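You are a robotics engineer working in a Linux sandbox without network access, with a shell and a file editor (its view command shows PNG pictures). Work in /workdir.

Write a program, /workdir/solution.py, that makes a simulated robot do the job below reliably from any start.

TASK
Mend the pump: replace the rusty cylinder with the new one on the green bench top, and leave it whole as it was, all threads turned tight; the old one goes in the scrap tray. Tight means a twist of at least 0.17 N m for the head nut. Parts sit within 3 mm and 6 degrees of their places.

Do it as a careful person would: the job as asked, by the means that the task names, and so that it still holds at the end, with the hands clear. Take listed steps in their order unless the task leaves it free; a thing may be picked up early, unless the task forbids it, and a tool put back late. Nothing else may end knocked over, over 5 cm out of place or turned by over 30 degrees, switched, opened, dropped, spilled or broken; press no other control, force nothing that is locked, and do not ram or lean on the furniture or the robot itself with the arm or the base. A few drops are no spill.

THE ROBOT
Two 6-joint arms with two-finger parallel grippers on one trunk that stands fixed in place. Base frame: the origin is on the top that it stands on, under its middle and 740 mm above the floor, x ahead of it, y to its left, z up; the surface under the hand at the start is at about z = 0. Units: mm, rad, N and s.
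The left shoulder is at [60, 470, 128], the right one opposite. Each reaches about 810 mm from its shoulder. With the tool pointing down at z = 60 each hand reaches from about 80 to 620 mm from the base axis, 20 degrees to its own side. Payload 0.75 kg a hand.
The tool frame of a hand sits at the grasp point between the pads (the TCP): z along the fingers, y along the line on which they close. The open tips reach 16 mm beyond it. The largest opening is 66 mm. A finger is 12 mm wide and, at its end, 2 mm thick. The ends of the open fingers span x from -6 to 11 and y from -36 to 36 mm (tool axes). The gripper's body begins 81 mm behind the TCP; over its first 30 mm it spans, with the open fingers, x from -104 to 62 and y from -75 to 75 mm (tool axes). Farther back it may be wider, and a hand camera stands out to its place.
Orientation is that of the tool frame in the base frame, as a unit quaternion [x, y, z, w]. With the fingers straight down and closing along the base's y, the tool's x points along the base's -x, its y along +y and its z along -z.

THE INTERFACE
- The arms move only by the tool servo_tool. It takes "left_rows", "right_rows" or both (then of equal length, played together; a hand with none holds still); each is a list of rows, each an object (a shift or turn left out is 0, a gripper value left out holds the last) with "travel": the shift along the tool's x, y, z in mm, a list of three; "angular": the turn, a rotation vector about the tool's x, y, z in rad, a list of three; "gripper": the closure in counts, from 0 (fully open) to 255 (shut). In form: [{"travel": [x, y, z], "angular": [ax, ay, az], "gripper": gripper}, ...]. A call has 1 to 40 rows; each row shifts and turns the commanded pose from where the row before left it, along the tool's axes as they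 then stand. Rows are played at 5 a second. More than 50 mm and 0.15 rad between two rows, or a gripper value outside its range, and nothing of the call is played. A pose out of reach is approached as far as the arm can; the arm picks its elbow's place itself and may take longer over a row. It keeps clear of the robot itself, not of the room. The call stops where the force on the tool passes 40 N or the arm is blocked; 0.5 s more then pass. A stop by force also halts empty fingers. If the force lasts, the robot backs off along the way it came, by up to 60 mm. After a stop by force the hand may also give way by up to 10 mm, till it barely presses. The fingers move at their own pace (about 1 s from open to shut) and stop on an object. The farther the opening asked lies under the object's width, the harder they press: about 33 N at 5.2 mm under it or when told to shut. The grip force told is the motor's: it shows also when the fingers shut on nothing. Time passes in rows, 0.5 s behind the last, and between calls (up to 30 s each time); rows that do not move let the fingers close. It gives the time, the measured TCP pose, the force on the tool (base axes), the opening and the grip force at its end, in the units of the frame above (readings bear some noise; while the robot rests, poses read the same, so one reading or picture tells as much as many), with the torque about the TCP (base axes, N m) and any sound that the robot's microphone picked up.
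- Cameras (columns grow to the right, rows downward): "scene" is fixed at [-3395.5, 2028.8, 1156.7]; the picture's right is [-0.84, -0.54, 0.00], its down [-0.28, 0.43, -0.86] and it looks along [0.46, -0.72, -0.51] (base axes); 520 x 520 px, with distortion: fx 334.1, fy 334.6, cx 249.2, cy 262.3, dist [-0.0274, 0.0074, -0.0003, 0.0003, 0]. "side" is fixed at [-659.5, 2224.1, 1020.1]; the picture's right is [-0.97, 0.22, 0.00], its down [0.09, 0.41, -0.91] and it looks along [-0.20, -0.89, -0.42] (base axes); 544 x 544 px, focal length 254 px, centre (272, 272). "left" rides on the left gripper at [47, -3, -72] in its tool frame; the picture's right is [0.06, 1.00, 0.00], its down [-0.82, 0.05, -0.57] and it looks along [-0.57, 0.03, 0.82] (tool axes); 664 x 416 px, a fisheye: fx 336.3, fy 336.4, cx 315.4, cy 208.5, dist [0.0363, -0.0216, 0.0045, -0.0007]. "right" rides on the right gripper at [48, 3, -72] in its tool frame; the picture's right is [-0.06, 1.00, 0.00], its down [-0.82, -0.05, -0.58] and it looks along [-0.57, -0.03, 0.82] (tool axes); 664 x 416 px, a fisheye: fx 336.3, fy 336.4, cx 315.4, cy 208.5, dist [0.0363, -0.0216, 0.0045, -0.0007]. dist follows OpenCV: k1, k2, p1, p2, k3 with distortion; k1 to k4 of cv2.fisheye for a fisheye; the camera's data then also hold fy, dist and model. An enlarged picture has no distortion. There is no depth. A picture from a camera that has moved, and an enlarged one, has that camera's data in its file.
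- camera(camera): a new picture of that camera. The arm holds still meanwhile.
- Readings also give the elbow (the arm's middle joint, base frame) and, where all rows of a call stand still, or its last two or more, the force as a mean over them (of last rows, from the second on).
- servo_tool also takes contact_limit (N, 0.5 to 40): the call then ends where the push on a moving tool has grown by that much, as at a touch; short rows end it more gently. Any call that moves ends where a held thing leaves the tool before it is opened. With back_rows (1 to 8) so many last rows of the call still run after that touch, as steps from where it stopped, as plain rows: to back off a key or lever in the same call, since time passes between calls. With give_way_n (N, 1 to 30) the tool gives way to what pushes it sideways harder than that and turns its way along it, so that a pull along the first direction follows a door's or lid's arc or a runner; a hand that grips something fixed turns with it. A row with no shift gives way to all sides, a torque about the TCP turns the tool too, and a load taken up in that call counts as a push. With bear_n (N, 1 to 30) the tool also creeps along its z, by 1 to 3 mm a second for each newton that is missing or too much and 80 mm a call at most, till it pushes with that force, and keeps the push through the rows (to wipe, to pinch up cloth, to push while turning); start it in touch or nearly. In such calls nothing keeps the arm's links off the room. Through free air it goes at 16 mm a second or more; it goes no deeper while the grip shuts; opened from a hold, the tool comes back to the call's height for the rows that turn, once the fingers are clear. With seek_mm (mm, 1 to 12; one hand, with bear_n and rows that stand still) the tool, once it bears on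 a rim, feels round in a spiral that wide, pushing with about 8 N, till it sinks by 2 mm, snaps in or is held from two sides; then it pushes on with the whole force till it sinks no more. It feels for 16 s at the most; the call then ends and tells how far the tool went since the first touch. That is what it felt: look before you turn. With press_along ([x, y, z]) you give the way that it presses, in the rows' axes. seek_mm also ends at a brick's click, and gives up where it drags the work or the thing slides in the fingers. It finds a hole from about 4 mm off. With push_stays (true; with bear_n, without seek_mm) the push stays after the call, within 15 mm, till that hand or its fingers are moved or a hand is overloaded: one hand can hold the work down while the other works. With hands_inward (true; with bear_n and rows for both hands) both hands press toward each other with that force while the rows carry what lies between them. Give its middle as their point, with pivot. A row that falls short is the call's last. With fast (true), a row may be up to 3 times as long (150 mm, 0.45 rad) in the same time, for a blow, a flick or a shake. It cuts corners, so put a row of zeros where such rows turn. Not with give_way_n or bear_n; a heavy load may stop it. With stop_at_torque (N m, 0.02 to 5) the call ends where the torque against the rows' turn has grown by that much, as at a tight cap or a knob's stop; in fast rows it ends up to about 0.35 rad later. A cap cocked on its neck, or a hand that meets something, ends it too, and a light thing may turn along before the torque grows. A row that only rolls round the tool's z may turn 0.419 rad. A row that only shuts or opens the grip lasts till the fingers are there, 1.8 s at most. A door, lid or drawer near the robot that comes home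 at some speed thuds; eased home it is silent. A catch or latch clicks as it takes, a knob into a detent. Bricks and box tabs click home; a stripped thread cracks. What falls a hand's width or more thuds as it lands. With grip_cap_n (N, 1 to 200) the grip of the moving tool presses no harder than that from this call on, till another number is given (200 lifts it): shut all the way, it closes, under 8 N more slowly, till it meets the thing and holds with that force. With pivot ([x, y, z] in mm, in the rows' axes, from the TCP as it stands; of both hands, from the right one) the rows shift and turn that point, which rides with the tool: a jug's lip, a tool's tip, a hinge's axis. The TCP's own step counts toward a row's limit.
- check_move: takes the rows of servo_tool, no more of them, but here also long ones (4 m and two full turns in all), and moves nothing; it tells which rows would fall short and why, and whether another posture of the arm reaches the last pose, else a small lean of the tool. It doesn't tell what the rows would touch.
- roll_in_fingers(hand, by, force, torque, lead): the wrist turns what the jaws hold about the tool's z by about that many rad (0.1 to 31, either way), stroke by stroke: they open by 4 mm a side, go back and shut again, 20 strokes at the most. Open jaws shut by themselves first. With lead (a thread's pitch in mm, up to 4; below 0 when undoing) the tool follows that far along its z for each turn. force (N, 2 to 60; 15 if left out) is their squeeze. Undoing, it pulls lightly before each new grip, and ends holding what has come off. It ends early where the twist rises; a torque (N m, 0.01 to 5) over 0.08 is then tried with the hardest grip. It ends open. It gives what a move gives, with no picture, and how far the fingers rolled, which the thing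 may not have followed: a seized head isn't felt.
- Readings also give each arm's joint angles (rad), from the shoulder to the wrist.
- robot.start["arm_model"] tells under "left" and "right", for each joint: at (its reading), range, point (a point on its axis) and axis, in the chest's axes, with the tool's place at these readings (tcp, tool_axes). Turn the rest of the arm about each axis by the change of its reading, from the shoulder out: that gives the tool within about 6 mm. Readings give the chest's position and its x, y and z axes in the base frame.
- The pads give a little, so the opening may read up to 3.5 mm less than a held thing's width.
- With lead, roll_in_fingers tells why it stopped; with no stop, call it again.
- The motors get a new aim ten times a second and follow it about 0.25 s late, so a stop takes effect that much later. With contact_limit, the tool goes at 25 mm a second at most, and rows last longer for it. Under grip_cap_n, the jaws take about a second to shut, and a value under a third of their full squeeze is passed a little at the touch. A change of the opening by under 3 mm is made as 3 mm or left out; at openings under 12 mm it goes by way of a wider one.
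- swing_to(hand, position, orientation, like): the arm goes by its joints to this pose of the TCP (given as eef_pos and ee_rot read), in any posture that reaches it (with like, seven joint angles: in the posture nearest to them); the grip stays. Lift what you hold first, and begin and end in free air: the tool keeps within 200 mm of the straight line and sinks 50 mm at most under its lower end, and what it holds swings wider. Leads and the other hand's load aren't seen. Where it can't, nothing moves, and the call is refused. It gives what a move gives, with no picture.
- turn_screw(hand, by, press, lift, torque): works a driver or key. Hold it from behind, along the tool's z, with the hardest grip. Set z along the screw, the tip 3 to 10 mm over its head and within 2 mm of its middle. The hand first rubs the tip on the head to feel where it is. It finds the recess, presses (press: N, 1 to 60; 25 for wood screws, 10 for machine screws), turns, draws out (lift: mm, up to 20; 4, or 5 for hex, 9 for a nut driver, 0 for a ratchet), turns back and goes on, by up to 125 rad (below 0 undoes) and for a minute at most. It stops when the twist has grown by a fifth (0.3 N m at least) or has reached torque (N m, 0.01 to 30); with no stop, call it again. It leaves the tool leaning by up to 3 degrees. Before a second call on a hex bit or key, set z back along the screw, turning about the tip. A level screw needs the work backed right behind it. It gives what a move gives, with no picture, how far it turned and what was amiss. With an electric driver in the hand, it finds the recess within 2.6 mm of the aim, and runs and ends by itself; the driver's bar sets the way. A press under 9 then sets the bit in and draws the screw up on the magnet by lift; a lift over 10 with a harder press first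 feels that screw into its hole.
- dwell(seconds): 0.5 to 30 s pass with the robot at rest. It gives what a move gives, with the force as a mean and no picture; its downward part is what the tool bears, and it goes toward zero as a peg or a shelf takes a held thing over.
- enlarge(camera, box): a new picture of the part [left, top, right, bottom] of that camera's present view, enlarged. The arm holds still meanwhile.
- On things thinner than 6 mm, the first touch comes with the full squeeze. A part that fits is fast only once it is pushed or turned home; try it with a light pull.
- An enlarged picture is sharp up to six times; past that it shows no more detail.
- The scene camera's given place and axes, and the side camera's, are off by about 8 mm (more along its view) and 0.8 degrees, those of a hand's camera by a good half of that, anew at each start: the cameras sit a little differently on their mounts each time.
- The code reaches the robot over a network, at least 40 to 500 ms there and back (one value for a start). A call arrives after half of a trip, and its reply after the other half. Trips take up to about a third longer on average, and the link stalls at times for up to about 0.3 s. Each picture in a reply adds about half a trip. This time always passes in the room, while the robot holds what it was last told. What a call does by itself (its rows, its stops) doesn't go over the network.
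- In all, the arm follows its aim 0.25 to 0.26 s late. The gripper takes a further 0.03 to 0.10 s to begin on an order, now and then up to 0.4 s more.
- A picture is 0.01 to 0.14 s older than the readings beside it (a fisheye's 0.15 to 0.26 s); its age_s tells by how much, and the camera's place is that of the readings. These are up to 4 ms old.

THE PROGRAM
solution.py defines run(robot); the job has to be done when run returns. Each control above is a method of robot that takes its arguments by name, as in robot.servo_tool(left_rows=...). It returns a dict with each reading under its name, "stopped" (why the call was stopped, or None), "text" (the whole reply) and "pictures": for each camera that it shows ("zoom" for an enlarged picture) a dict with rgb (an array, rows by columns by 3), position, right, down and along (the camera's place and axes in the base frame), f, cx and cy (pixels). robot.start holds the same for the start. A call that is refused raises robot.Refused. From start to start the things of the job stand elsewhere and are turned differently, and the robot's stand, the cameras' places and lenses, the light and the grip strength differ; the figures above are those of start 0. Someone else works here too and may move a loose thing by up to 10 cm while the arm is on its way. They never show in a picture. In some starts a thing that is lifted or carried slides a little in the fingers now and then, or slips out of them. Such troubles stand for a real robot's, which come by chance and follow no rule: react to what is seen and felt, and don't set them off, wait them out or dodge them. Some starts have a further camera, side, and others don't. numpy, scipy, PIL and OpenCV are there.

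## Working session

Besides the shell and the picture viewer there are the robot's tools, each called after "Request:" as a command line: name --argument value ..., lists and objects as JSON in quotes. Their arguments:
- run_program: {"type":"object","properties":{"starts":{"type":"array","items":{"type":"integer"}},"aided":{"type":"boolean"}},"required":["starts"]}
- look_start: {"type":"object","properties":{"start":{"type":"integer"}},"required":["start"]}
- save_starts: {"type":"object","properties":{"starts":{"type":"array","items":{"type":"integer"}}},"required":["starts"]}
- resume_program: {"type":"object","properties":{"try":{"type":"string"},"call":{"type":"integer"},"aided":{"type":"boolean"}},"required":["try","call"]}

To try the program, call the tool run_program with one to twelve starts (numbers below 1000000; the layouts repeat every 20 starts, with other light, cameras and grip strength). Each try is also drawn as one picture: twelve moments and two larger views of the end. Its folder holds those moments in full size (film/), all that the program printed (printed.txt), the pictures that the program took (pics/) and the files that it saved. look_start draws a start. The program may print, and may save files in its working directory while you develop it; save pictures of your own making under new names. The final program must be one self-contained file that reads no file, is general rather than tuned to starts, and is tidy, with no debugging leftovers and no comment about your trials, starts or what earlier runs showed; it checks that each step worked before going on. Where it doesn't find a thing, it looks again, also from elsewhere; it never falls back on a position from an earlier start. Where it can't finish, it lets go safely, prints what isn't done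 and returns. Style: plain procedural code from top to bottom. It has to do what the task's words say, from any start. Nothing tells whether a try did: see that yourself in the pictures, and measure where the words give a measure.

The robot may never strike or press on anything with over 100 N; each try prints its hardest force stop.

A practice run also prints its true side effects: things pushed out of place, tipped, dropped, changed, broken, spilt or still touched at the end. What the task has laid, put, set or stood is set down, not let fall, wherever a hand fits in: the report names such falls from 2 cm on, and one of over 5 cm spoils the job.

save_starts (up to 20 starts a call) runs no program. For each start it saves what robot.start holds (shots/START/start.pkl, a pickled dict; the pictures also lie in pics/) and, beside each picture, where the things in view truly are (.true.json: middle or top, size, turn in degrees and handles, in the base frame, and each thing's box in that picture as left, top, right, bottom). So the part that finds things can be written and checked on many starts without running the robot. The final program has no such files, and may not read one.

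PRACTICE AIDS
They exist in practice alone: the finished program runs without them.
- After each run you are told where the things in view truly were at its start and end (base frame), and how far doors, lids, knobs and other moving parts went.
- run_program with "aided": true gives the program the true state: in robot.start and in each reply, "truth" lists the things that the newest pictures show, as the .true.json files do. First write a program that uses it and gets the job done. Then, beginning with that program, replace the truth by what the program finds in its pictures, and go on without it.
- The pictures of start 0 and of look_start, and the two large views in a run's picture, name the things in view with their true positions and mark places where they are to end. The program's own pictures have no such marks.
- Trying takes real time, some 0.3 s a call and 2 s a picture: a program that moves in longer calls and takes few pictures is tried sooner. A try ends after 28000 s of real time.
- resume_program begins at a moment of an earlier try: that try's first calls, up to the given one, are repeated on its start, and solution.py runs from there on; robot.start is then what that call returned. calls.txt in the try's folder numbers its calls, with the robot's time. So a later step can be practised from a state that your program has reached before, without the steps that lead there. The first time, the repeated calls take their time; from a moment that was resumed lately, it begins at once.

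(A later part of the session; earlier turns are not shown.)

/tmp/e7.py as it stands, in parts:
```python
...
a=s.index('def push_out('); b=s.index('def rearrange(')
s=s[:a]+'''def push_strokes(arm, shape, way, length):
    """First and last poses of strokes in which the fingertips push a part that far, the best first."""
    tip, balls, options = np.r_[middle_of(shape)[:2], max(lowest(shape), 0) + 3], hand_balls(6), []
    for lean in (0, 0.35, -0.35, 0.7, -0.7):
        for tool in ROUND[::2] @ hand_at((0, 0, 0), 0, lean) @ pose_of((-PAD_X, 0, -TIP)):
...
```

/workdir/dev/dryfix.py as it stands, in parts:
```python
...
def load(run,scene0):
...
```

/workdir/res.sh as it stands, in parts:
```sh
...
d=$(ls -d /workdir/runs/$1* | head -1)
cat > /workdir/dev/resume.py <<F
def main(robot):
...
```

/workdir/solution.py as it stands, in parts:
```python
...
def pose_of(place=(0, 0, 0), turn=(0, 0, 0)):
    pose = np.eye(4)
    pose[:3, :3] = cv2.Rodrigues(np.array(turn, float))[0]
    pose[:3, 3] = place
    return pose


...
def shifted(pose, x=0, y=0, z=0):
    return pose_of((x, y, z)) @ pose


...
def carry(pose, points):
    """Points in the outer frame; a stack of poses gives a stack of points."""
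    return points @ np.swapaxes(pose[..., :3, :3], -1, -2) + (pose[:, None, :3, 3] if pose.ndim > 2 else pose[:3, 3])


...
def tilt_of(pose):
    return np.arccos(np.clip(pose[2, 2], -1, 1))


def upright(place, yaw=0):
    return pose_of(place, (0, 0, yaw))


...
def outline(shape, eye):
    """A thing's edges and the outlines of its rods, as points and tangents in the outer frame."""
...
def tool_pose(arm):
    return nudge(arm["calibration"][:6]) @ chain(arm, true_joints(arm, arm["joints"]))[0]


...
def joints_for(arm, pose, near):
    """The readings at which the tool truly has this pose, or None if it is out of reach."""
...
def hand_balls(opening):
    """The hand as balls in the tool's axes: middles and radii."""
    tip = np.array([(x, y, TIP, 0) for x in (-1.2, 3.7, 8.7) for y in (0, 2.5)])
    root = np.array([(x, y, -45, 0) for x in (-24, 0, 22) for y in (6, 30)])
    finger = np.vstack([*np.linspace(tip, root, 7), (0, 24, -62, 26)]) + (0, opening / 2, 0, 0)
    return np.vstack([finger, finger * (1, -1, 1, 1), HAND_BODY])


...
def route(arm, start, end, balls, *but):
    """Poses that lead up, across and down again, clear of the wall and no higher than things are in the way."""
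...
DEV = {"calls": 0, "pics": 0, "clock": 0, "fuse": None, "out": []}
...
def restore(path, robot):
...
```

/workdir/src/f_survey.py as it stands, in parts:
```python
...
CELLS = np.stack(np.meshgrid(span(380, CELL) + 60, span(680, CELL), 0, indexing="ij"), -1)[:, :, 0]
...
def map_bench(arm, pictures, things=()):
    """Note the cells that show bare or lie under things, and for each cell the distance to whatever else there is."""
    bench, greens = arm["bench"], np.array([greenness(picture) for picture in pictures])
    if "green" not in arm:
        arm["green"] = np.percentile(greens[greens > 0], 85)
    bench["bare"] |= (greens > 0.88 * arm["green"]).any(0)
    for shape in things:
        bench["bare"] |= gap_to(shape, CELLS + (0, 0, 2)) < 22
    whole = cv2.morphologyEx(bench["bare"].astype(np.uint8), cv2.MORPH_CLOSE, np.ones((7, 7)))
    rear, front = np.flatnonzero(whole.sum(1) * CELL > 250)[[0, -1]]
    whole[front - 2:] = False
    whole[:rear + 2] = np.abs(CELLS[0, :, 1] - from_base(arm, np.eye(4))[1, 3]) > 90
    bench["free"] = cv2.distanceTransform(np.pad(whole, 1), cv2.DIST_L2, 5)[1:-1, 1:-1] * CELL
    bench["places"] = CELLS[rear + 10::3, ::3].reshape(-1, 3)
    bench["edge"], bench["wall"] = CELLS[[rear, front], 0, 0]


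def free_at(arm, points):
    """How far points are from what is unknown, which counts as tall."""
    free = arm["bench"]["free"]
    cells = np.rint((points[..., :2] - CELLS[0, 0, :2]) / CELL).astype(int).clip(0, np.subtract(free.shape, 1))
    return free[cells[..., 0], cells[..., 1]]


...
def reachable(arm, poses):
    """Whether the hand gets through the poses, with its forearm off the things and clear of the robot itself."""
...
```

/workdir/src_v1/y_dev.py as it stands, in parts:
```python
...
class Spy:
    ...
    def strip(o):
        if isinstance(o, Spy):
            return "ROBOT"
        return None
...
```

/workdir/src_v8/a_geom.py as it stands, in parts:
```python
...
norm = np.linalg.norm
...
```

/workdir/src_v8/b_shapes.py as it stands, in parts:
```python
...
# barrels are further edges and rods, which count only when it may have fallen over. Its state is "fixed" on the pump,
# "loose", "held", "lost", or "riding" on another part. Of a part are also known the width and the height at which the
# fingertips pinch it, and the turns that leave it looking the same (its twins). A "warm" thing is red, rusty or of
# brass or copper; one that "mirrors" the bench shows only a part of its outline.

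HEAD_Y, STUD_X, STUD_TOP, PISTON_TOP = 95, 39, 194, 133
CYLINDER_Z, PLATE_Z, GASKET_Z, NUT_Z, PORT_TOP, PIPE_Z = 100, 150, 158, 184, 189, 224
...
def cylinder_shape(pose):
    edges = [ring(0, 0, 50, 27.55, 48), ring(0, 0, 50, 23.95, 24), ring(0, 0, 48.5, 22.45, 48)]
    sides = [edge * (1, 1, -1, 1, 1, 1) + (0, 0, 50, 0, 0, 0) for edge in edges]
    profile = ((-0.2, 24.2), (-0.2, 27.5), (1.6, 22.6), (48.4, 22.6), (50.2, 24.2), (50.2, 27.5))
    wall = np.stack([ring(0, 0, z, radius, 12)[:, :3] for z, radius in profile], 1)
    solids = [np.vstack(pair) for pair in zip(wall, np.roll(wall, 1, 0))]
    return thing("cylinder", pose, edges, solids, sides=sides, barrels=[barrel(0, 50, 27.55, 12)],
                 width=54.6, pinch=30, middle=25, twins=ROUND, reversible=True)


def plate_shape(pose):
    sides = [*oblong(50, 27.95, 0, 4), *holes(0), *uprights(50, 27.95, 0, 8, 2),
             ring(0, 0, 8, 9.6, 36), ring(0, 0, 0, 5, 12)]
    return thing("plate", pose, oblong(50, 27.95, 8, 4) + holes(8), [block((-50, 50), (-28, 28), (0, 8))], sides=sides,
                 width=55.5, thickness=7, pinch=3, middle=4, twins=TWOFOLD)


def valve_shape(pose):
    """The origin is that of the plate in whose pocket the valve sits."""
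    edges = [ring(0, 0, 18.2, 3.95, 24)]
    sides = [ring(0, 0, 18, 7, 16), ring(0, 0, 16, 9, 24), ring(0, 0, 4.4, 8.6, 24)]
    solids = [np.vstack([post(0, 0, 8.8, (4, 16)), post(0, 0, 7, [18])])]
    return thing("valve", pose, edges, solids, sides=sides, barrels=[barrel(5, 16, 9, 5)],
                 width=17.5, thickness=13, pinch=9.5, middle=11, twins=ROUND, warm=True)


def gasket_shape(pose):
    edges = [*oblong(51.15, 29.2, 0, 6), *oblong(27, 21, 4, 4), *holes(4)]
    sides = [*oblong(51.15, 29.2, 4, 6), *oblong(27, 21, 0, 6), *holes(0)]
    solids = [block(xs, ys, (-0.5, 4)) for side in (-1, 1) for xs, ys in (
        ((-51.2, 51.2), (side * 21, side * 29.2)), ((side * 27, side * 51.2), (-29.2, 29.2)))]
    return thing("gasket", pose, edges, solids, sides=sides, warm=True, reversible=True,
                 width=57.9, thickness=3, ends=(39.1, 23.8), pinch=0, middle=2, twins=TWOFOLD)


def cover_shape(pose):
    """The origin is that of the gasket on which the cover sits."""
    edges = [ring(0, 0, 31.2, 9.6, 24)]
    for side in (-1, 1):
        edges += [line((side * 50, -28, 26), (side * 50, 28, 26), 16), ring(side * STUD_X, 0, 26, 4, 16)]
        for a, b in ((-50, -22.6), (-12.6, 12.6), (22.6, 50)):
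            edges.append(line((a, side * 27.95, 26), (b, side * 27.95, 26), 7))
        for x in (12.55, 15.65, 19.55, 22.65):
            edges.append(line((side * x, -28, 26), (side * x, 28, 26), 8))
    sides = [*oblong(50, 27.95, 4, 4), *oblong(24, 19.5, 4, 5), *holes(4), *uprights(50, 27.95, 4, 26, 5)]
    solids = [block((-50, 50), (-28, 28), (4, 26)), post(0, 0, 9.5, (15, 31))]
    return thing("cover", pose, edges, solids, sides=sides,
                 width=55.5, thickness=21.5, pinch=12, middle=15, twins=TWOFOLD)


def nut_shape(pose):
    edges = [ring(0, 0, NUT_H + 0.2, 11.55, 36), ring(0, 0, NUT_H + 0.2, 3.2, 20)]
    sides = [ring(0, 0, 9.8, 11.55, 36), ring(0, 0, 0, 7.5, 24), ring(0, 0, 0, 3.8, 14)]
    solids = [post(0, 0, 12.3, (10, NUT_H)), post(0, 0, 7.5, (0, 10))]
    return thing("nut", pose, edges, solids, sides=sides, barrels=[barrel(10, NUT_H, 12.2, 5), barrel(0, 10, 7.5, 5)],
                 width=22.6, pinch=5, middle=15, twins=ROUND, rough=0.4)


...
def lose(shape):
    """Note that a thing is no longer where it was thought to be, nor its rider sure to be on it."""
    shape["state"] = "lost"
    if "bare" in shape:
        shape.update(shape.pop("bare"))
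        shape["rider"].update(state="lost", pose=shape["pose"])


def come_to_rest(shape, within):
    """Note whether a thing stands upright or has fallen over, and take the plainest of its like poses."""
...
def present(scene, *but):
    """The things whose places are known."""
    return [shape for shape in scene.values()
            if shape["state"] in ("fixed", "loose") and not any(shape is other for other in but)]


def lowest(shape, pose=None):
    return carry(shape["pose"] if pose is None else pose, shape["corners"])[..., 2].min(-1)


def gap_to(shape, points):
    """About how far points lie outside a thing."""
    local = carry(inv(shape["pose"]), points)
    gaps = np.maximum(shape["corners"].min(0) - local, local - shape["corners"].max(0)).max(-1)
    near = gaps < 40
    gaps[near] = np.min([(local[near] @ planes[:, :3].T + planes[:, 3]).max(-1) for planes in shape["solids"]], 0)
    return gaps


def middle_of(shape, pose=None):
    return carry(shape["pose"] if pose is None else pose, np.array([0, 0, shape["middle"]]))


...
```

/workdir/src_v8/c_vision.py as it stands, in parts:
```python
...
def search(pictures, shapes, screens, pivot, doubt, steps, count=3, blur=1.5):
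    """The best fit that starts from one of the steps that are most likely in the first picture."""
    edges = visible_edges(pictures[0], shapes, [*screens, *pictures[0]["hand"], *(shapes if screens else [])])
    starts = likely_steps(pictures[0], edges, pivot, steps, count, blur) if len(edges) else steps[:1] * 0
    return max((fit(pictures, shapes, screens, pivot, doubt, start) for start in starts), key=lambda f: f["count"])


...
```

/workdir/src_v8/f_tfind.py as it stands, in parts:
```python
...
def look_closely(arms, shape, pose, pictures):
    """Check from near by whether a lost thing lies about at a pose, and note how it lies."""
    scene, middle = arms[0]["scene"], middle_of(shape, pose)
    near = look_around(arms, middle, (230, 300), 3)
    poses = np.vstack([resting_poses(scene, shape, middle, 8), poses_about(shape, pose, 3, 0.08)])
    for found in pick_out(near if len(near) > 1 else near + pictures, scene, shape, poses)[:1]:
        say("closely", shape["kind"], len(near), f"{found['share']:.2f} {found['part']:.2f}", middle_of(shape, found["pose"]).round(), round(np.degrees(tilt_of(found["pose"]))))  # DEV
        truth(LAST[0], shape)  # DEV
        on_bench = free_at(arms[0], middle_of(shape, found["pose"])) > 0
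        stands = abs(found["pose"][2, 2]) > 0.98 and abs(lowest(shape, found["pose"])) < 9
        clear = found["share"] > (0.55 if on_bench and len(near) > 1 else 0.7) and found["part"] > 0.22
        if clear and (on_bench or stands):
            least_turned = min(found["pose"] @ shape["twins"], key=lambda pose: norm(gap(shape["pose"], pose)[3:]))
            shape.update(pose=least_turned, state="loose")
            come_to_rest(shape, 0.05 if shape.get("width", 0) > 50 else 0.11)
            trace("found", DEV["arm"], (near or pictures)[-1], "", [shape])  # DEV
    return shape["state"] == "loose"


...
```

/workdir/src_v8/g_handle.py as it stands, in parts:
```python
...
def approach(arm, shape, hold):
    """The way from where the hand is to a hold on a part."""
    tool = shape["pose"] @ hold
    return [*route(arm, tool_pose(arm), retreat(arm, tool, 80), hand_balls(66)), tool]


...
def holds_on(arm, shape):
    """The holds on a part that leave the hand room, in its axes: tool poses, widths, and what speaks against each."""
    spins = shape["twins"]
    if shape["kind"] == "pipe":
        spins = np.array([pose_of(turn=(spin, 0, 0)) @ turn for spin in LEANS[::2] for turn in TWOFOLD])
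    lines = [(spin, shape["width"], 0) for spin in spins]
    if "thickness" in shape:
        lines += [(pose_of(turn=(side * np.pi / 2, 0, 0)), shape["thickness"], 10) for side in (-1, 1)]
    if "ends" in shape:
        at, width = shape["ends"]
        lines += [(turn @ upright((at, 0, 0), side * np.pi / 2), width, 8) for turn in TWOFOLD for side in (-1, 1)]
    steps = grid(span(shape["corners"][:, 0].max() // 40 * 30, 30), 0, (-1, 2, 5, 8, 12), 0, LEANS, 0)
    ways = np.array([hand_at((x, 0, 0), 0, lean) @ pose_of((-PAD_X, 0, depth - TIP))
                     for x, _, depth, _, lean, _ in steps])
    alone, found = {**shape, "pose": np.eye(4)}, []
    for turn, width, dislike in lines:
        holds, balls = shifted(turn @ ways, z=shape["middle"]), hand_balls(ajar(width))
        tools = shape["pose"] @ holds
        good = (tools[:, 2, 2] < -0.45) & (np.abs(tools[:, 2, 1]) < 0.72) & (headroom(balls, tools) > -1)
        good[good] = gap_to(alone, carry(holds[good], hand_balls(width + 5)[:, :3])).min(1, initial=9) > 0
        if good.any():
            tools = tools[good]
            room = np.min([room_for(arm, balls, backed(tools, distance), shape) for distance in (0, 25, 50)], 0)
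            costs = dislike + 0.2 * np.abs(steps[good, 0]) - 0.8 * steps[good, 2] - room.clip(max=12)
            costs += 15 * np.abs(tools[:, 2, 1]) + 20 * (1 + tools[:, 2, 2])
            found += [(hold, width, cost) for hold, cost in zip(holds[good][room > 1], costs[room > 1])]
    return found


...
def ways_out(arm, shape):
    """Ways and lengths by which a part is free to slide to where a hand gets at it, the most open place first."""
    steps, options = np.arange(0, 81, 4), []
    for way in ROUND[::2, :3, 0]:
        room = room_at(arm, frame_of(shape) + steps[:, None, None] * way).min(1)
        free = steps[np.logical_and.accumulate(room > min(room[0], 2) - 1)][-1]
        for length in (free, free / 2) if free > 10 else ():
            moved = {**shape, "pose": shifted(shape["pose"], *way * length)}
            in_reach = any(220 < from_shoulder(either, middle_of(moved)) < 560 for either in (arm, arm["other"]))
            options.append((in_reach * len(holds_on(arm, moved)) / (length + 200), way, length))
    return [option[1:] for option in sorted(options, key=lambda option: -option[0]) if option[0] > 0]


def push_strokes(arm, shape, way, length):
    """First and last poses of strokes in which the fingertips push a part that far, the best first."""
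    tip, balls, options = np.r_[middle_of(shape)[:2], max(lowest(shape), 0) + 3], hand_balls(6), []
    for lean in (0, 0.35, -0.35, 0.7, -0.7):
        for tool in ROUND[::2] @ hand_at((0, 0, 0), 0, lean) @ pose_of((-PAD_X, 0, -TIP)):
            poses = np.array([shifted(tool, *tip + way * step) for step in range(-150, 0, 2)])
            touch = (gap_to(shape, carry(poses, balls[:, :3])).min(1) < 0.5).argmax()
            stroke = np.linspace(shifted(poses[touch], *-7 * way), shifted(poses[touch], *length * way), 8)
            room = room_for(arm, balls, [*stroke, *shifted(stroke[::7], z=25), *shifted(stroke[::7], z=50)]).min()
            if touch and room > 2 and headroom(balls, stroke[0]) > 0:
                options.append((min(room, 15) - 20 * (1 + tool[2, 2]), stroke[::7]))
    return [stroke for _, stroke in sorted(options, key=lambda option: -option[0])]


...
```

```bash
cd /workdir && grep -vE "truth|locate" runs/082_start620/dev.txt | sed -n '/nut slipped/,/CHECKPOINT fit_nuts/p' | grep -v "  guess" | cut -c1-190 | head -50
```

```text
[320 p78] SETBACK fit_nuts the nut slipped out of the fingers
[320 p78] CHECKPOINT call320
[342 p85] closely nut 3 0.58 0.35 [ -2.  86. 196.] 46
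[342 p85]    found left 
[347 p85] set right nut left width 22.6 pick -8.0 set -37.0 tilt 46.0 to 0.0 [-50. 235.   0.] fails 2.0
[349 p86]    spot left 0.47 43 nut [0. 0. 0.] [0. 0. 0.] at [ -1.8  96.8 185.7]
[349 p86] SETBACK fit_nuts the nut is not where it was
[349 p86] CHECKPOINT call349
[374 p94] closely nut 0 0.61 0.55 [ 136. -388.   13.] 98
[384 p97] closely nut 3 0.54 0.29 [  41. -165.   10.] 122
[394 p100] closely nut 3 0.55 0.30 [ 37. 119. 105.] 61
[394 p100]    found left 
[395 p100] SETBACK fit_nuts the nut lies where no hand gets at it
[395 p100] CHECKPOINT call395
[416 p107] closely nut 3 0.66 0.44 [ 39. 215.  14.] 56
[416 p107]    found left 
[419 p107] set right nut left width 22.6 pick -12.0 set -60.0 tilt 56.0 to 8.0 [-37. 236.   1.] fails 0.0
[421 p108]    spot left 0.86 92 nut [-1.2  0.2 -1.9] [ 4.8  3.1 -0.2] at [ 30.1 225.2   3.9]
[423 p109]    spot left 0.89 81 nut [-0.5 -0.6  0.7] [-0.3 -0.9 -0.6] at [ 29.6 224.7   4.5]
[428 p109] close in nut [-0.  -1.3 -0.1] [-0.1  0.  -0.3]
[429 p109] grab nut 23.9
[432 p110]    grip left 0.85 61 nut [-0.5  0.2  0.1] [-0.  -0.2  0.1] at [ 27.2 227.2  33.8] 60.5
[434 p111]    grip left 0.88 88 nut [ 1.4  0.  -2.8] [-0.   6.9  0. ] at [-37.3 236.3  40.5] 13.5
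[436 p111]    press [-0.4  0.5 -2.6] [ 0.2 -0.1 -0. ] F [1.5, 1.8, 0.7] slack [-2 -2  0 -3  1  2] open 23.9
[437 p111]    press [-0.2  0.7 -6.6] [ 0.7 -0.4  0.1] F [0.8, 0.3, -2.9] slack [-3 -9  4 -8 -1 10] open 23.9
[438 p111]    press [-0.2 -0.3 -7.2] [ 0.1 -0.3 -0.2] F [-0.9, -0.2, -1.2] slack [-2  0  1 -1 -4  7] open 23.9
[439 p111]    press [-0.2 -0.7 -7.5] [ 0.2 -0.5 -0.1] F [-3.6, 7.6, 24.2] slack [ -2  17   2 -10  -8  28] open 23.9
[443 p112]    spot left 0.61 34 nut [ 7.6 -7.1  2.9] [ 0.1  0.1 -0. ] at [-27.9 227.7  -3.2]
[447 p113]    spot left 0.25 14 nut [0. 0. 0.] [0. 0. 0.] at [-27.9 227.7  -3.2]
[447 p113] SETBACK fit_nuts the nut is not where it was
[447 p113] CHECKPOINT call447
[471 p120] closely nut 3 0.68 0.38 [-37. 237.  14.] 4
[471 p120]    found left 
[475 p121]    spot left 1.00 56 nut [-0.3 -0.3  0.7] [ 0. -0. -0.] at [-37.  236.7   0.7]
[477 p122]    spot left 1.00 56 nut [ 0.2  0.2 -0.4] [-0. -0. -0.] at [-36.8 237.    0.3]
[479 p122] close in nut [ 0.3  0.8 -1.6] [ 0.1 -0.   0.1]
[480 p122] grab nut 23.8
[483 p123]    grip left 0.98 55 nut [-0.2  0.1  0.4] [0.1 0.  0. ] at [-36.2 236.7  30.1] 0.3
[486 p124]    grip left 1.00 56 nut [ 0.1 -0.   0.1] [-0.1  0.   0. ] at [-38.8  94.  211.7] 0.4
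[488 p125]    grip left 0.98 55 nut [-0.1 -0.   0. ] [-0.1 -0.1 -0. ] at [-38.8  94.3 195.3] 0.4
[491 p125]   above [-0.2  0.7 -0.2] [ 0.3 -0.1 -0.1]
[492 p125]    press [ 0.1 -0.2  0.9] [-0.  -0.1 -0.1] F [-0.9, 1.0, -4.3] slack [-1  0  6  2 -6  1] open 23.8
[493 p126]    grip left 0.96 54 nut [-0.2  0.1  0.3] [-0.1  0.   0. ] at [-39.   95.  189.9] 0.2
[494 p126]    press [-0.  -0.2  0.2] [-0.2 -0.2 -0.1] F [-1.0, 4.9, -5.0] slack [-2  2  2  3  0  0] open 23.8
[499 p127]    spot left 0.95 53 nut [ 0.1 -0.   0. ] [-0. -0.  0.] at [-38.9  95.  190. ]
[508 p128]    spot left 0.95 53 nut [0.  0.2 0.4] [-0. -0. -0.] at [-39.   95.2 188.6]
[517 p129]    spot left 0.95 53 nut [0.  0.  0.2] [-0. -0. -0.] at [-39.   95.  186.6]
[528 p130]    spot left 0.96 54 nut [0.  0.1 0.3] [-0. -0. -0.] at [-39.   95.1 184.9]
[546 p130] tighten [0.04 0.03 0.02 0.05 0.04 0.02 0.05 0.03 0.07 0.04 0.03 0.06 0.02] 22.9
[559 p130] tighten [0.04 0.03 0.02 0.05 0.04 0.02 0.05 0.03 0.07 0.04 0.03 0.06 0.02 0.04 0.05 0.01 0.   0.05 0.03 0.01 0.1  0.14 0.16] 22.9
```

```bash
cd /workdir && cat > /tmp/stats.py <<'E'
import glob,re,os,numpy as np
rows=[]
for d in sorted(glob.glob('/workdir/runs/0[5-9]*_*')):
    f=d+'/dev.txt'
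    if not os.path.exists(f): continue
    L=open(f).read().split('\n')
    ev=[]
    for i,l in enumerate(L):
        m=re.search(r'closely (\w+) (\d) ([\d.]+) ([\d.]+) \[(.*?)\] (\d+)',l)
        if not m: continue
        kind=m[1]; pos=np.array([float(x) for x in m[5].split()])
        nxt=[x for x in L[i+1:i+4] if 'truth' not in x]
        acc=bool(nxt) and '   found ' in nxt[0]
        out='?'
        if acc:
            for x in L[i+1:]:
                if re.search(r'grab '+kind,x) or (kind in('pipe','tray') and 'CHECKPOINT fit' in x) : out='T'; break
                s=re.search(r'spot \w+ ([\d.]+) (\d+) '+kind,x)
                if s: out='T' if float(s[1])>0.62 and int(s[2])>=20 else 'F'; break
                if 'SETBACK' in x and kind in x: out='N'; break
        ev.append([os.path.basename(d),kind,int(m[2]),float(m[3]),float(m[4]),pos,int(m[6]),acc,out])
    for k,e in enumerate(ev):
        if e[8] in '?N':
            if any(o[8]=='T' and o[1]==e[1] and np.linalg.norm(o[5]-e[5])<8 for o in ev[k+1:]): e[8]='T'
    rows+=ev
print(len(rows))
for out in 'TFN':
    print('==',out)
    r=sorted([e for e in rows if e[8]==out],key=lambda e:e[3]*e[4])
    print(len(r))
    for e in (r[:26] if out=='T' else r[::-1][:22]): print(e[0],e[1],e[2],e[3],e[4],round(e[3]*e[4],2),e[5],e[6],e[7])
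E
python3 /tmp/stats.py
```

```text
320
== T
71
071_start414 nut 3 0.63 0.25 0.16 [ 60. 158.   9.] 80 True
079_start525 pipe 3 0.55 0.36 0.2 [ -0.   1. 224.] 0 True
073_start506 cylinder 3 0.64 0.32 0.2 [  18. -327.   26.] 180 True
078_start516 gasket 3 0.61 0.35 0.21 [140. 355.   3.] 1 True
076_start416 cylinder 3 0.67 0.33 0.22 [125. 134.  25.] 0 True
078_start510 valve 3 0.57 0.41 0.23 [-222.  358.   10.] 97 True
073_start416 cylinder 3 0.69 0.35 0.24 [  7. 274.  63.] 174 True
078_start510 plate 3 0.62 0.4 0.25 [-170.  206.    5.] 1 True
072_start414 nut 3 0.63 0.4 0.25 [-39.  81. 198.] 62 True
082_start620 nut 3 0.68 0.38 0.26 [-37. 237.  14.] 4 True
054_start213 cylinder 3 0.71 0.37 0.26 [ -43. -220.   25.] 180 True
078_start512 nut 3 0.71 0.37 0.26 [-186.   96.   16.] 5 True
073_start506 cylinder 3 0.72 0.37 0.27 [  26. -346.   25.] 180 True
082_start627 nut 3 0.71 0.38 0.27 [224.  69.  15.] 5 True
079_start600 cylinder 3 0.73 0.37 0.27 [175.  37.  25.] 0 True
080_start600 cylinder 3 0.74 0.37 0.27 [175.  37.  25.] 180 True
076_start416 gasket 3 0.77 0.36 0.28 [ 37. 184.  42.] 53 True
082_start620 nut 3 0.66 0.44 0.29 [ 39. 215.  14.] 56 True
078_start518 nut 3 0.69 0.44 0.3 [174. 146.  12.] 68 True
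078_start513 cylinder 3 0.76 0.41 0.31 [-139. -137.   25.] 0 True
073_start505 cylinder 3 0.79 0.4 0.32 [  55. -344.   26.] 180 True
073_start416 cylinder 3 0.82 0.39 0.32 [  1. 271.  58.] 163 True
079_start525 nut 3 0.78 0.41 0.32 [108. 105.  15.] 4 True
082_start624 cylinder 3 0.78 0.41 0.32 [ -60. -260.   25.] 180 True
073_start416 cylinder 3 0.79 0.41 0.32 [  2. 277.  60.] 17 True
078_start510 plate 3 0.81 0.4 0.32 [-78. 197.   5.] 180 True
== F
16
066_start201 cover 3 0.89 0.59 0.53 [173. 446.  15.] 6 True
066_start201 cover 3 0.81 0.54 0.44 [173. 446.  15.] 6 True
066_start201 cover 3 0.71 0.47 0.33 [173. 446.  15.] 6 True
073_start417 pipe 3 0.71 0.46 0.33 [  8.  -0. 224.] 11 True
071_start414 nut 3 0.69 0.46 0.32 [-39.  81. 199.] 62 True
068_start201 plate 3 0.62 0.39 0.24 [ 114. -301.   59.] 89 True
068_start201 plate 3 0.59 0.39 0.23 [ 121. -300.   50.] 88 True
082_start616 valve 3 0.65 0.34 0.22 [ 36. 341.  18.] 88 True
054_start213 cylinder 3 0.65 0.33 0.21 [-120. -193.   25.] 0 True
071_start414 nut 3 0.58 0.36 0.21 [  0.  90. 200.] 47 True
082_start620 nut 3 0.58 0.35 0.2 [ -2.  86. 196.] 46 True
068_start201 plate 3 0.56 0.33 0.18 [ 119. -297.  101.] 90 True
071_start414 nut 3 0.64 0.25 0.16 [ 60. 157.   7.] 72 True
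082_start616 valve 3 0.56 0.28 0.16 [ 90. -94. 198.] 86 True
071_start414 nut 3 0.56 0.27 0.15 [ -4.  98. 193.] 28 True
082_start616 valve 3 0.55 0.23 0.13 [ -0. -97. 193.] 155 True
== N
56
073_start414 plate 0 0.97 0.72 0.7 [ 202. -472.   79.] 77 True
073_start414 plate 0 0.93 0.71 0.66 [ 217. -487.   50.] 77 True
073_start414 plate 0 0.92 0.7 0.64 [ 221. -480.   92.] 77 True
073_start505 plate 3 0.86 0.56 0.48 [114.  76.   4.] 0 True
073_start505 plate 3 0.86 0.56 0.48 [114.  76.   4.] 0 True
073_start505 plate 3 0.86 0.55 0.47 [114.  76.   4.] 0 True
073_start505 plate 3 0.85 0.55 0.47 [114.  76.   4.] 0 True
077_start104 nut 3 0.74 0.61 0.45 [-83. -22.  13.] 65 True
077_start104 nut 3 0.75 0.59 0.44 [-83. -22.  13.] 66 True
070_start414 nut 2 0.75 0.59 0.44 [ 136. -387.   20.] 102 True
073_start414 plate 1 0.81 0.54 0.44 [ 147. -450.   54.] 79 True
077_start104 nut 3 0.75 0.58 0.43 [-83. -21.  12.] 65 True
077_start104 nut 3 0.73 0.59 0.43 [-82. -21.  13.] 65 True
073_start505 plate 3 0.83 0.51 0.42 [114.  76.   4.] 0 True
073_start505 plate 3 0.83 0.51 0.42 [114.  76.   4.] 0 True
073_start505 plate 3 0.81 0.52 0.42 [114.  76.   4.] 0 True
077_start104 nut 3 0.75 0.56 0.42 [-83. -22.  14.] 65 True
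077_start104 nut 3 0.72 0.58 0.42 [-82. -20.  12.] 65 True
077_start104 nut 3 0.74 0.56 0.41 [-83. -21.  13.] 65 True
071_start414 nut 3 0.73 0.56 0.41 [ 121. -398.   27.] 79 True
073_start505 plate 3 0.8 0.51 0.41 [114.  76.   4.] 0 True
073_start414 plate 1 0.78 0.52 0.41 [ 156. -457.   42.] 78 True
```

```bash
cd /workdir && cat > /tmp/wall.py <<'E'
import sys,glob,pickle,os
exec(open('/workdir/solution.py').read())
out=[]
for d in sorted(glob.glob('/workdir/runs/08[12]_*')+glob.glob('/workdir/runs/079_*')):
    arms=restore(d+'/ck_take_stock.pkl',None)
    b=arms[0]['bench']
    out.append(f"{d[-3:]}:{DEV['origin'][0]:.0f}/{b['wall']:.0f}/{b['edge']:.0f}")
print(' '.join(out))
E
python3 /tmp/wall.py; python3 dev/view.py 082_start616 x.png 3 0.8 76 77 78 186 187 188
```

```text
519:175/320/-225 520:175/320/-225 521:125/320/-225 522:175/320/-225 523:125/320/-225 524:125/315/-225 525:125/320/-220 526:175/320/-220 600:175/315/-220 601:125/315/-225 602:175/320/-220 603:125/320/-225 604:125/320/-225 605:125/320/-225 606:175/320/-225 607:125/320/-225 608:175/320/-225 609:175/320/-220 610:125/320/-225 611:125/315/-225 612:175/315/-220 613:175/320/-220 614:125/315/-225 615:125/320/-225 616:175/315/-225 617:175/315/-225 618:175/320/-220 619:175/320/-225 620:175/315/-220 621:125/320/-225 622:175/320/-225 623:125/315/-225 624:125/320/-225 625:125/320/-225 626:175/315/-220 627:125/320/-225
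```

View /workdir/v/x.png

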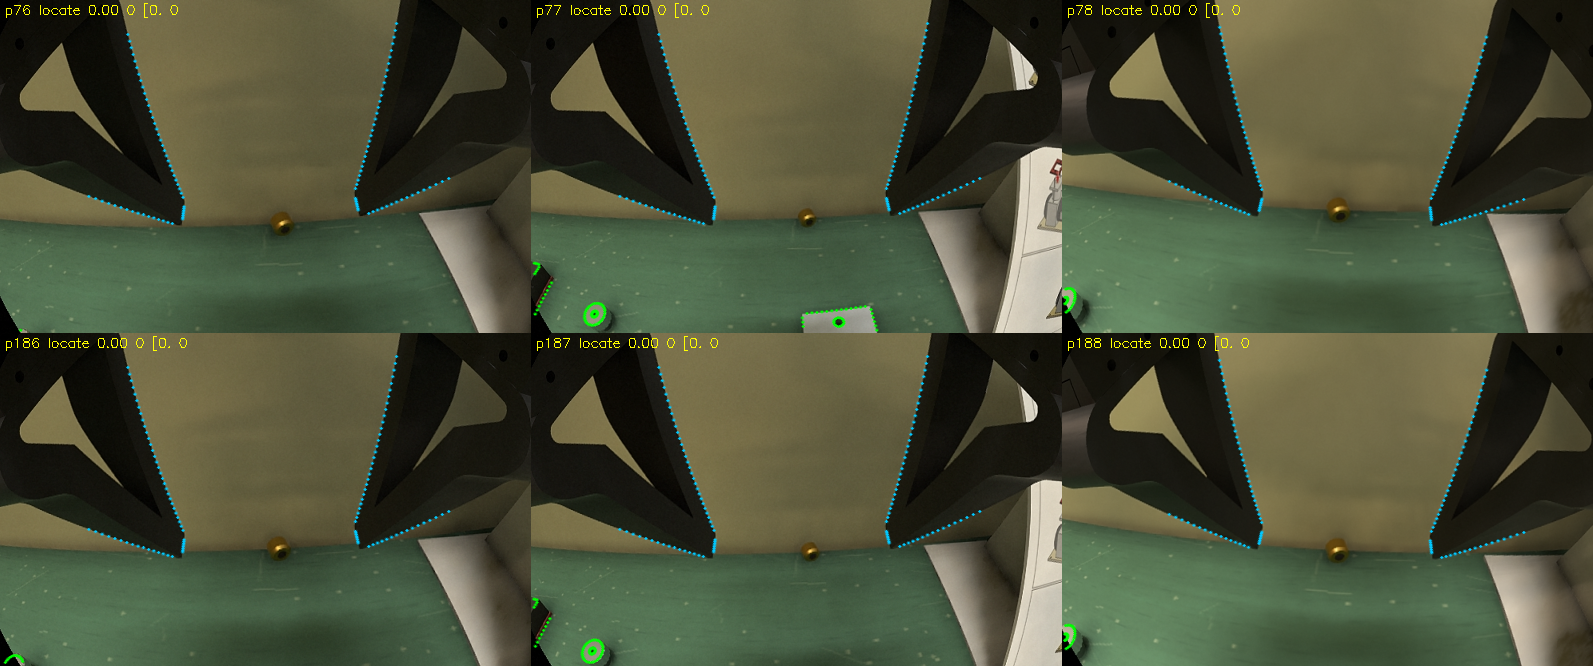

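```bash
cd /workdir && rm -rf src_v9 && cp -r src src_v9 && python3 - <<'E'
import sys
sys.path.insert(0,'/workdir/dev'); from sub import sub
sub('f_survey.py', '''    """Note the cells that show bare or lie under things, and for each cell the distance to whatever else there is."""
''', '''    """Note the cells that show bare or lie under things, and for each cell the distance to whatever else there is.

    A strip along the wall is kept clear, except beside a part that lies in it.
    """
''')
sub('f_survey.py', '''    whole[front - 2:] = False
''', '''    strip = CELLS[front - 2:] + (0, 0, 2)
    whole[front - 2:] &= np.any([(gap_to(shape, strip) < 35) & (strip[..., 0] < foremost(shape) - 2)
                                 for shape in present(arm["scene"])], 0)
''')
sub('b_shapes.py', '''def gap_to(shape, points):''', '''def foremost(shape):
    return carry(shape["pose"], shape["corners"])[:, 0].max()


def gap_to(shape, points):''')
sub('f_tfind.py', '''    """Check from near by whether a lost thing lies about at a pose, and note how it lies."""
    scene, middle = arms[0]["scene"], middle_of(shape, pose)
''', '''    """Check from near by whether a lost thing lies about at a pose, and note how it lies.

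    Much looks like a small part, so a poor match of one counts only after other places have been checked.
    """
    scene, middle, wall = arms[0]["scene"], middle_of(shape, pose), arms[0]["bench"]["wall"]
    shape["checks"] = shape.get("checks", 0) + 1
    least = 0.25 - 0.01 * shape["checks"] if shape["kind"] in ("nut", "valve") else 0
''')
sub('f_tfind.py', '''        on_bench = free_at(arms[0], middle_of(shape, found["pose"])) > 0
''', '''        on_bench = free_at(arms[0], np.minimum(middle_of(shape, found["pose"]), (wall - 15, np.inf, 0))) > 0
''')
sub('f_tfind.py', '''        if clear and (on_bench or stands):
''', '''        if clear and found["share"] * found["part"] > least and (on_bench or stands):
''')
sub('f_tfind.py', '''            shape.update(pose=least_turned, state="loose")
            come_to_rest(shape, 0.05 if shape.get("width", 0) > 50 else 0.11)
''', '''            shape.update(pose=least_turned, state="loose", checks=0)
            come_to_rest(shape, 0.05 if shape.get("width", 0) > 50 else 0.11)
            map_bench(arms[0], [])
''')
# end-on holds
sub('b_shapes.py', 'width=54.6, pinch=30, middle=25,', 'width=54.6, faces=(25, 49.6), pinch=30, middle=25,')
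sub('b_shapes.py', 'width=55.5, thickness=7,', 'width=55.5, faces=(4, 7),')
sub('b_shapes.py', 'width=17.5, thickness=13,', 'width=17.5, faces=(11, 13),')
sub('b_shapes.py', 'width=57.9, thickness=3,', 'width=57.9, faces=(2, 3),')
sub('b_shapes.py', 'width=55.5, thickness=21.5,', 'width=55.5, faces=(15, 21.5),')
sub('b_shapes.py', 'width=22.6, pinch=5,', 'width=22.6, faces=(10, 19.5), pinch=5,')
sub('g_handle.py', '''    if "thickness" in shape:
        lines += [(pose_of(turn=(side * np.pi / 2, 0, 0)), shape["thickness"], 10) for side in (-1, 1)]
''', '''    if "faces" in shape:
        at, width = shape["faces"]
        lines += [(pose_of((0, 0, at - shape["middle"]), (side * np.pi / 2, 0, 0)), width, 10) for side in (-1, 1)]
''')
sub('b_shapes.py', '''# "loose", "held", "lost", or "riding" on another part. Of a part are also known the width and the height at which the
# fingertips pinch it, and the turns that leave it looking the same (its twins). A "warm" thing is red, rusty or of
# brass or copper; one that "mirrors" the bench shows only a part of its outline.
''', '''# "loose", "held", "lost", or "riding" on another part. Of a part are also known the width and the height at which the
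# fingertips pinch it, the place and width of holds on its faces or ends, and the turns that leave it looking the same
# (its twins). A "warm" thing is red, rusty or of brass or copper; one that "mirrors" the bench shows only a part of
# its outline.
''')
E
grep -n "thickness" src/*.py; ./res.sh 082_start616 call259 build_head fit_pipe
cat > /tmp/wallholds.py <<'E'
import sys,glob,pickle,os,time
exec(open('/workdir/solution.py').read())
class R:
    class Refused(Exception): pass
    def check_move(self,**k): return {"text":""}
for name in (("valve",1),("nut",1,1),"new"):
  for yaw in (0,0.4,0.8,1.2,1.57):
    arms=restore('/workdir/runs/082_start616/ck_fit_cylinder.pkl',R())
    sc=arms[0]['scene']
    if name==("valve",1): lose(sc['plate',1])
    s=sc[name]
    pose=upright((0,60,0),yaw)@pose_of(turn=(np.pi/2 if s['kind']!='nut' else 1.2,0,0))
    s['pose']=pose; s['state']='loose'; come_to_rest(s,0.1)
    s['pose']=shifted(s['pose'],x=318-foremost(s),z=-lowest(s))
    map_bench(arms[0],[])
    h=holds_on(arms[0],s)
    ok=[(round(c),w,round(np.degrees(np.pi-tilt_of(s['pose']@hold))),a['name']) for hold,w,c in sorted(h,key=lambda x:x[2])[:40] for a in arms if joints_for(a,s['pose']@hold,a['zero']) is not None and reachable(a,approach(a,s,hold))]
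    print(name,yaw,middle_of(s).round(),len(h),len(ok),ok[:3])
E
time python3 /tmp/wallholds.py
```

```text
('valve', 1) 0 [309.  49.   9.] 15 5 [(7, 13, 45, 'left'), (7, 13, 45, 'left'), (9, 13, 45, 'left')]
('valve', 1) 0.4 [308.  50.   9.] 0 0 []
('valve', 1) 0.8 [308.  52.   9.] 0 0 []
('valve', 1) 1.2 [309.  56.   9.] 3 2 [(7, 17.5, 47, 'left'), (9, 17.5, 54, 'left')]
('valve', 1) 1.57 [311.  60.   9.] 20 5 [(-1, 17.5, 45, 'left'), (2, 17.5, 45, 'left'), (4, 17.5, 52, 'left')]
('nut', 1, 1) 0 [306.  46.  13.] 4 2 [(18, 19.5, 55, 'left'), (23, 19.5, 55, 'left')]
('nut', 1, 1) 0.4 [305.  47.  13.] 12 5 [(12, 19.5, 31, 'left'), (14, 19.5, 49, 'left'), (14, 19.5, 31, 'left')]
('nut', 1, 1) 0.8 [306.  50.  13.] 6 2 [(10, 22.6, 41, 'left'), (13, 22.6, 53, 'left')]
('nut', 1, 1) 1.2 [308.  55.  13.] 13 5 [(3, 22.6, 46, 'left'), (5, 22.6, 53, 'left'), (6, 22.6, 51, 'left')]
('nut', 1, 1) 1.57 [309.  60.  13.] 20 4 [(-2, 22.6, 44, 'left'), (-1, 22.6, 44, 'left'), (-1, 22.6, 44, 'left')]
new 0 [290.  35.  28.] 46 14 [(0, 49.6, 23, 'right'), (0, 49.6, 23, 'right'), (1, 49.6, 30, 'right')]
new 0.4 [283.  37.  28.] 55 16 [(1, 54.6, 41, 'left'), (2, 54.6, 37, 'left'), (3, 54.6, 37, 'left')]
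new 0.8 [281.  43.  28.] 72 13 [(-7, 54.6, 33, 'left'), (-4, 54.6, 40, 'left'), (-3, 54.6, 21, 'right')]
new 1.2 [285.  51.  28.] 123 10 [(-13, 54.6, 21, 'right'), (-12, 54.6, 37, 'left'), (-11, 54.6, 37, 'left')]
new 1.57 [293.  60.  28.] 101 3 [(-5, 54.6, 27, 'right'), (-5, 54.6, 27, 'left'), (-5, 54.6, 37, 'left')]
real	0m49.727s
user	0m49.837s
sys	0m0.040s
```

```bash
cd /workdir && python3 - <<'E'
import sys
sys.path.insert(0,'/workdir/dev'); from sub import sub
sub('g_handle.py', '''    """Ways and lengths by which a part is free to slide to where a hand gets at it, the most open place first."""
''', '''    """Ways and lengths by which a part is free to slide, the most open place first; any push may also turn it."""
''')
sub('g_handle.py', '''            options.append((in_reach * len(holds_on(arm, moved)) / (length + 200), way, length))
    return [option[1:] for option in sorted(options, key=lambda option: -option[0]) if option[0] > 0]
''', '''            if middle_of(moved)[0] > arm["bench"]["edge"] + 30:
                options.append(((in_reach + 0.01) * (len(holds_on(arm, moved)) + 0.1) / (length + 200), way, length))
    return [option[1:] for option in sorted(options, key=lambda option: -option[0])]
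''')
sub('g_handle.py', "for lean in (0, 0.35, -0.35, 0.7, -0.7):", "for lean in (0, 0.35, -0.35, 0.7, -0.7, 0.95):")
E
./res.sh 082_start616 call259 build_head fit_pipe
cat > /tmp/wallpush.py <<'E'
import sys,glob,pickle,os,time
exec(open('/workdir/solution.py').read())
class R:
    class Refused(Exception): pass
    def check_move(self,**k): return {"text":""}
log=pickle.load(open('/workdir/runs/082_start616/log.pkl','rb'))
for yaw in (0.4,0.8):
    arms=restore('/workdir/runs/082_start616/ck_fit_cylinder.pkl',R())
    sc=arms[0]['scene']
    lose(sc['plate',1])
    s=sc['valve',1]
    s['pose']=upright((0,60,0),yaw)@pose_of(turn=(np.pi/2,0,0)); s['state']='loose'; come_to_rest(s,0.1)
    s['pose']=shifted(s['pose'],x=318-foremost(s),z=-lowest(s))
    map_bench(arms[0],[])
    s['state']='lost'
    t=time.process_time()
    for way,length in ways_out(arms[0],s):
        st=push_strokes(arms[0],s,way,length)
        ok=[(a['name'],round(np.degrees(np.pi-tilt_of(start)))) for start,end in st[:12] for a in arms if joints_for(a,start,a['zero']) is not None and reachable(a,[*route(a,tool_pose(a),shifted(start,z=50),hand_balls(66)),start,end])]
        print(yaw,way.round(2),length,len(st),ok[:3],round(time.process_time()-t))
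E
time python3 /tmp/wallpush.py
```

```text
0.4 [-0.87 -0.5   0.  ] 80 0 [] 3
0.4 [-0.5  -0.87  0.  ] 80 0 [] 3
0.4 [-1.  0.  0.] 80 0 [] 3
0.4 [-0.87  0.5   0.  ] 80 0 [] 4
0.4 [-1.  0.  0.] 40.0 0 [] 4
0.4 [-0.87  0.5   0.  ] 40.0 0 [] 4
0.4 [-0.5   0.87  0.  ] 80 0 [] 4
0.4 [-0.87 -0.5   0.  ] 40.0 0 [] 5
0.4 [-0.5   0.87  0.  ] 40.0 0 [] 5
0.4 [-0.5  -0.87  0.  ] 40.0 0 [] 5
0.4 [1. 0. 0.] 40.0 0 [] 5
0.4 [0.87 0.5  0.  ] 40.0 0 [] 5
0.4 [0.5  0.87 0.  ] 40.0 0 [] 6
0.4 [0. 1. 0.] 40.0 0 [] 6
0.4 [-0. -1.  0.] 40.0 0 [] 6
0.4 [ 0.5  -0.87  0.  ] 40.0 0 [] 6
0.4 [ 0.87 -0.5   0.  ] 40.0 0 [] 6
0.4 [1. 0. 0.] 80 0 [] 7
0.4 [0.87 0.5  0.  ] 80 0 [] 7
0.4 [0.5  0.87 0.  ] 80 0 [] 7
0.4 [0. 1. 0.] 80 0 [] 7
0.4 [-0. -1.  0.] 80 0 [] 7
0.4 [ 0.5  -0.87  0.  ] 80 0 [] 8
0.4 [ 0.87 -0.5   0.  ] 80 0 [] 8
0.8 [-0.87 -0.5   0.  ] 80 0 [] 3
0.8 [-0.5  -0.87  0.  ] 80 0 [] 3
0.8 [-0.87  0.5   0.  ] 80 0 [] 3
0.8 [-1.  0.  0.] 80 0 [] 4
0.8 [-0.5   0.87  0.  ] 80 0 [] 4
0.8 [-1.  0.  0.] 40.0 0 [] 4
0.8 [-0.87  0.5   0.  ] 40.0 0 [] 4
0.8 [-0.87 -0.5   0.  ] 40.0 0 [] 4
0.8 [-0.5  -0.87  0.  ] 40.0 0 [] 5
0.8 [-0.5   0.87  0.  ] 40.0 0 [] 5
0.8 [1. 0. 0.] 40.0 0 [] 5
0.8 [0.87 0.5  0.  ] 40.0 0 [] 5
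0.8 [0.5  0.87 0.  ] 40.0 0 [] 5
0.8 [0. 1. 0.] 40.0 0 [] 6
0.8 [-0. -1.  0.] 40.0 0 [] 6
0.8 [ 0.5  -0.87  0.  ] 40.0 0 [] 6
0.8 [ 0.87 -0.5   0.  ] 40.0 0 [] 6
0.8 [1. 0. 0.] 80 0 [] 6
0.8 [0.87 0.5  0.  ] 80 0 [] 7
0.8 [0.5  0.87 0.  ] 80 0 [] 7
0.8 [0. 1. 0.] 80 0 [] 7
0.8 [-0. -1.  0.] 80 0 [] 7
0.8 [ 0.5  -0.87  0.  ] 80 0 [] 7
0.8 [ 0.87 -0.5   0.  ] 80 0 [] 8
real	0m16.053s
user	0m16.144s
sys	0m0.064s
```

```bash
cd /workdir && python3 - <<'E'
import sys
sys.path.insert(0,'/workdir/dev'); from sub import sub
sub('g_handle.py', '''    """Ways and lengths by which a part is free to slide, the most open place first; any push may also turn it."""
''', '''    """Ways and lengths by which a part is free to slide to where a hand gets at it, the most open place first."""
''')
sub('g_handle.py', '''            if middle_of(moved)[0] > arm["bench"]["edge"] + 30:
                options.append(((in_reach + 0.01) * (len(holds_on(arm, moved)) + 0.1) / (length + 200), way, length))
    return [option[1:] for option in sorted(options, key=lambda option: -option[0])]
''', '''            if in_reach and middle_of(moved)[0] > arm["bench"]["edge"] + 30:
                options.append((len(holds_on(arm, moved)) / (length + 200), way, length))
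    return [option[1:] for option in sorted(options, key=lambda option: -option[0]) if option[0] > 0]
''')
sub('g_handle.py', "for lean in (0, 0.35, -0.35, 0.7, -0.7, 0.95):", "for lean in (0, 0.35, -0.35, 0.7, -0.7):")
E
./res.sh 082_start616 call259 build_head build_head
```

```text
(no output)
```

Request:
resume_program --try "082_start616" --call 259

```text
start 616: the program ran to its end; ended at 1110 s after 318 calls; force stops 0; side effects: none; picture: runs/083_start616/film.png
truly, at the start (base frame, mm): cylinder middle [297.0, 107.0, 25.0], turned 119.0 degrees; valve plate middle [175.0, 25.0, 154.0], turned -90.0 degrees; head gasket middle [175.0, 25.0, 160.0], turned -90.0 degrees; head cover middle [175.0, 25.0, 176.0], turned -90.0 degrees; cylinder middle [175.0, -165.0, 125.0], turned -90.0 degrees; valve plate middle [175.0, -165.0, 154.0], turned -90.0 degrees; head gasket middle [175.0, -165.0, 160.0], turned -90.0 degrees; head cover middle [175.0, -165.0, 175.0], turned -90.0 degrees; copper pipe middle [175.0, -70.0, 203.0], turned -90.0 degrees; head nut middle [136.0, 25.0, 194.0], turned -90.0 degrees; head nut middle [214.0, 25.0, 194.0], turned -90.0 degrees; head nut middle [136.0, -165.0, 194.0], turned -90.0 degrees; head nut middle [214.0, -165.0, 194.0], turned -90.0 degrees; rusty cylinder middle [175.0, 25.0, 125.0], turned -90.0 degrees; pump scrap top [179.0, 213.0, 4.0], turned -82.0 degrees; scrap tray middle [179.0, 213.0, 13.0], turned -82.0 degrees
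truly, at the end (base frame, mm): cylinder middle [176.0, 25.0, 125.0], turned 149.0 degrees; valve plate middle [175.0, 26.0, 154.0], turned -90.0 degrees; head gasket middle [175.0, 25.0, 160.0], turned -90.0 degrees; head cover middle [175.0, 25.0, 176.0], turned -90.0 degrees; cylinder middle [175.0, -165.0, 125.0], turned -90.0 degrees; valve plate middle [175.0, -165.0, 154.0], turned -90.0 degrees; head gasket middle [175.0, -165.0, 160.0], turned -90.0 degrees; head cover middle [175.0, -165.0, 175.0], turned -90.0 degrees; copper pipe middle [174.0, -165.0, 189.0], turned 180.0 degrees; head nut middle [78.0, 183.0, 10.0], turned -147.0 degrees; head nut middle [136.0, -165.0, 194.0], turned -90.0 degrees; head nut middle [214.0, -165.0, 194.0], turned -90.0 degrees; rusty cylinder middle [179.0, 214.0, 29.0], turned -90.0 degrees; pump scrap top [179.0, 213.0, 4.0], turned -82.0 degrees; leaflet middle [381.0, -348.0, 133.0], turned -93.0 degrees; scrap tray middle [179.0, 213.0, 13.0], turned -82.0 degrees
Setback: the valve is not where it was.
Setback: the valve does not go on.
done
```

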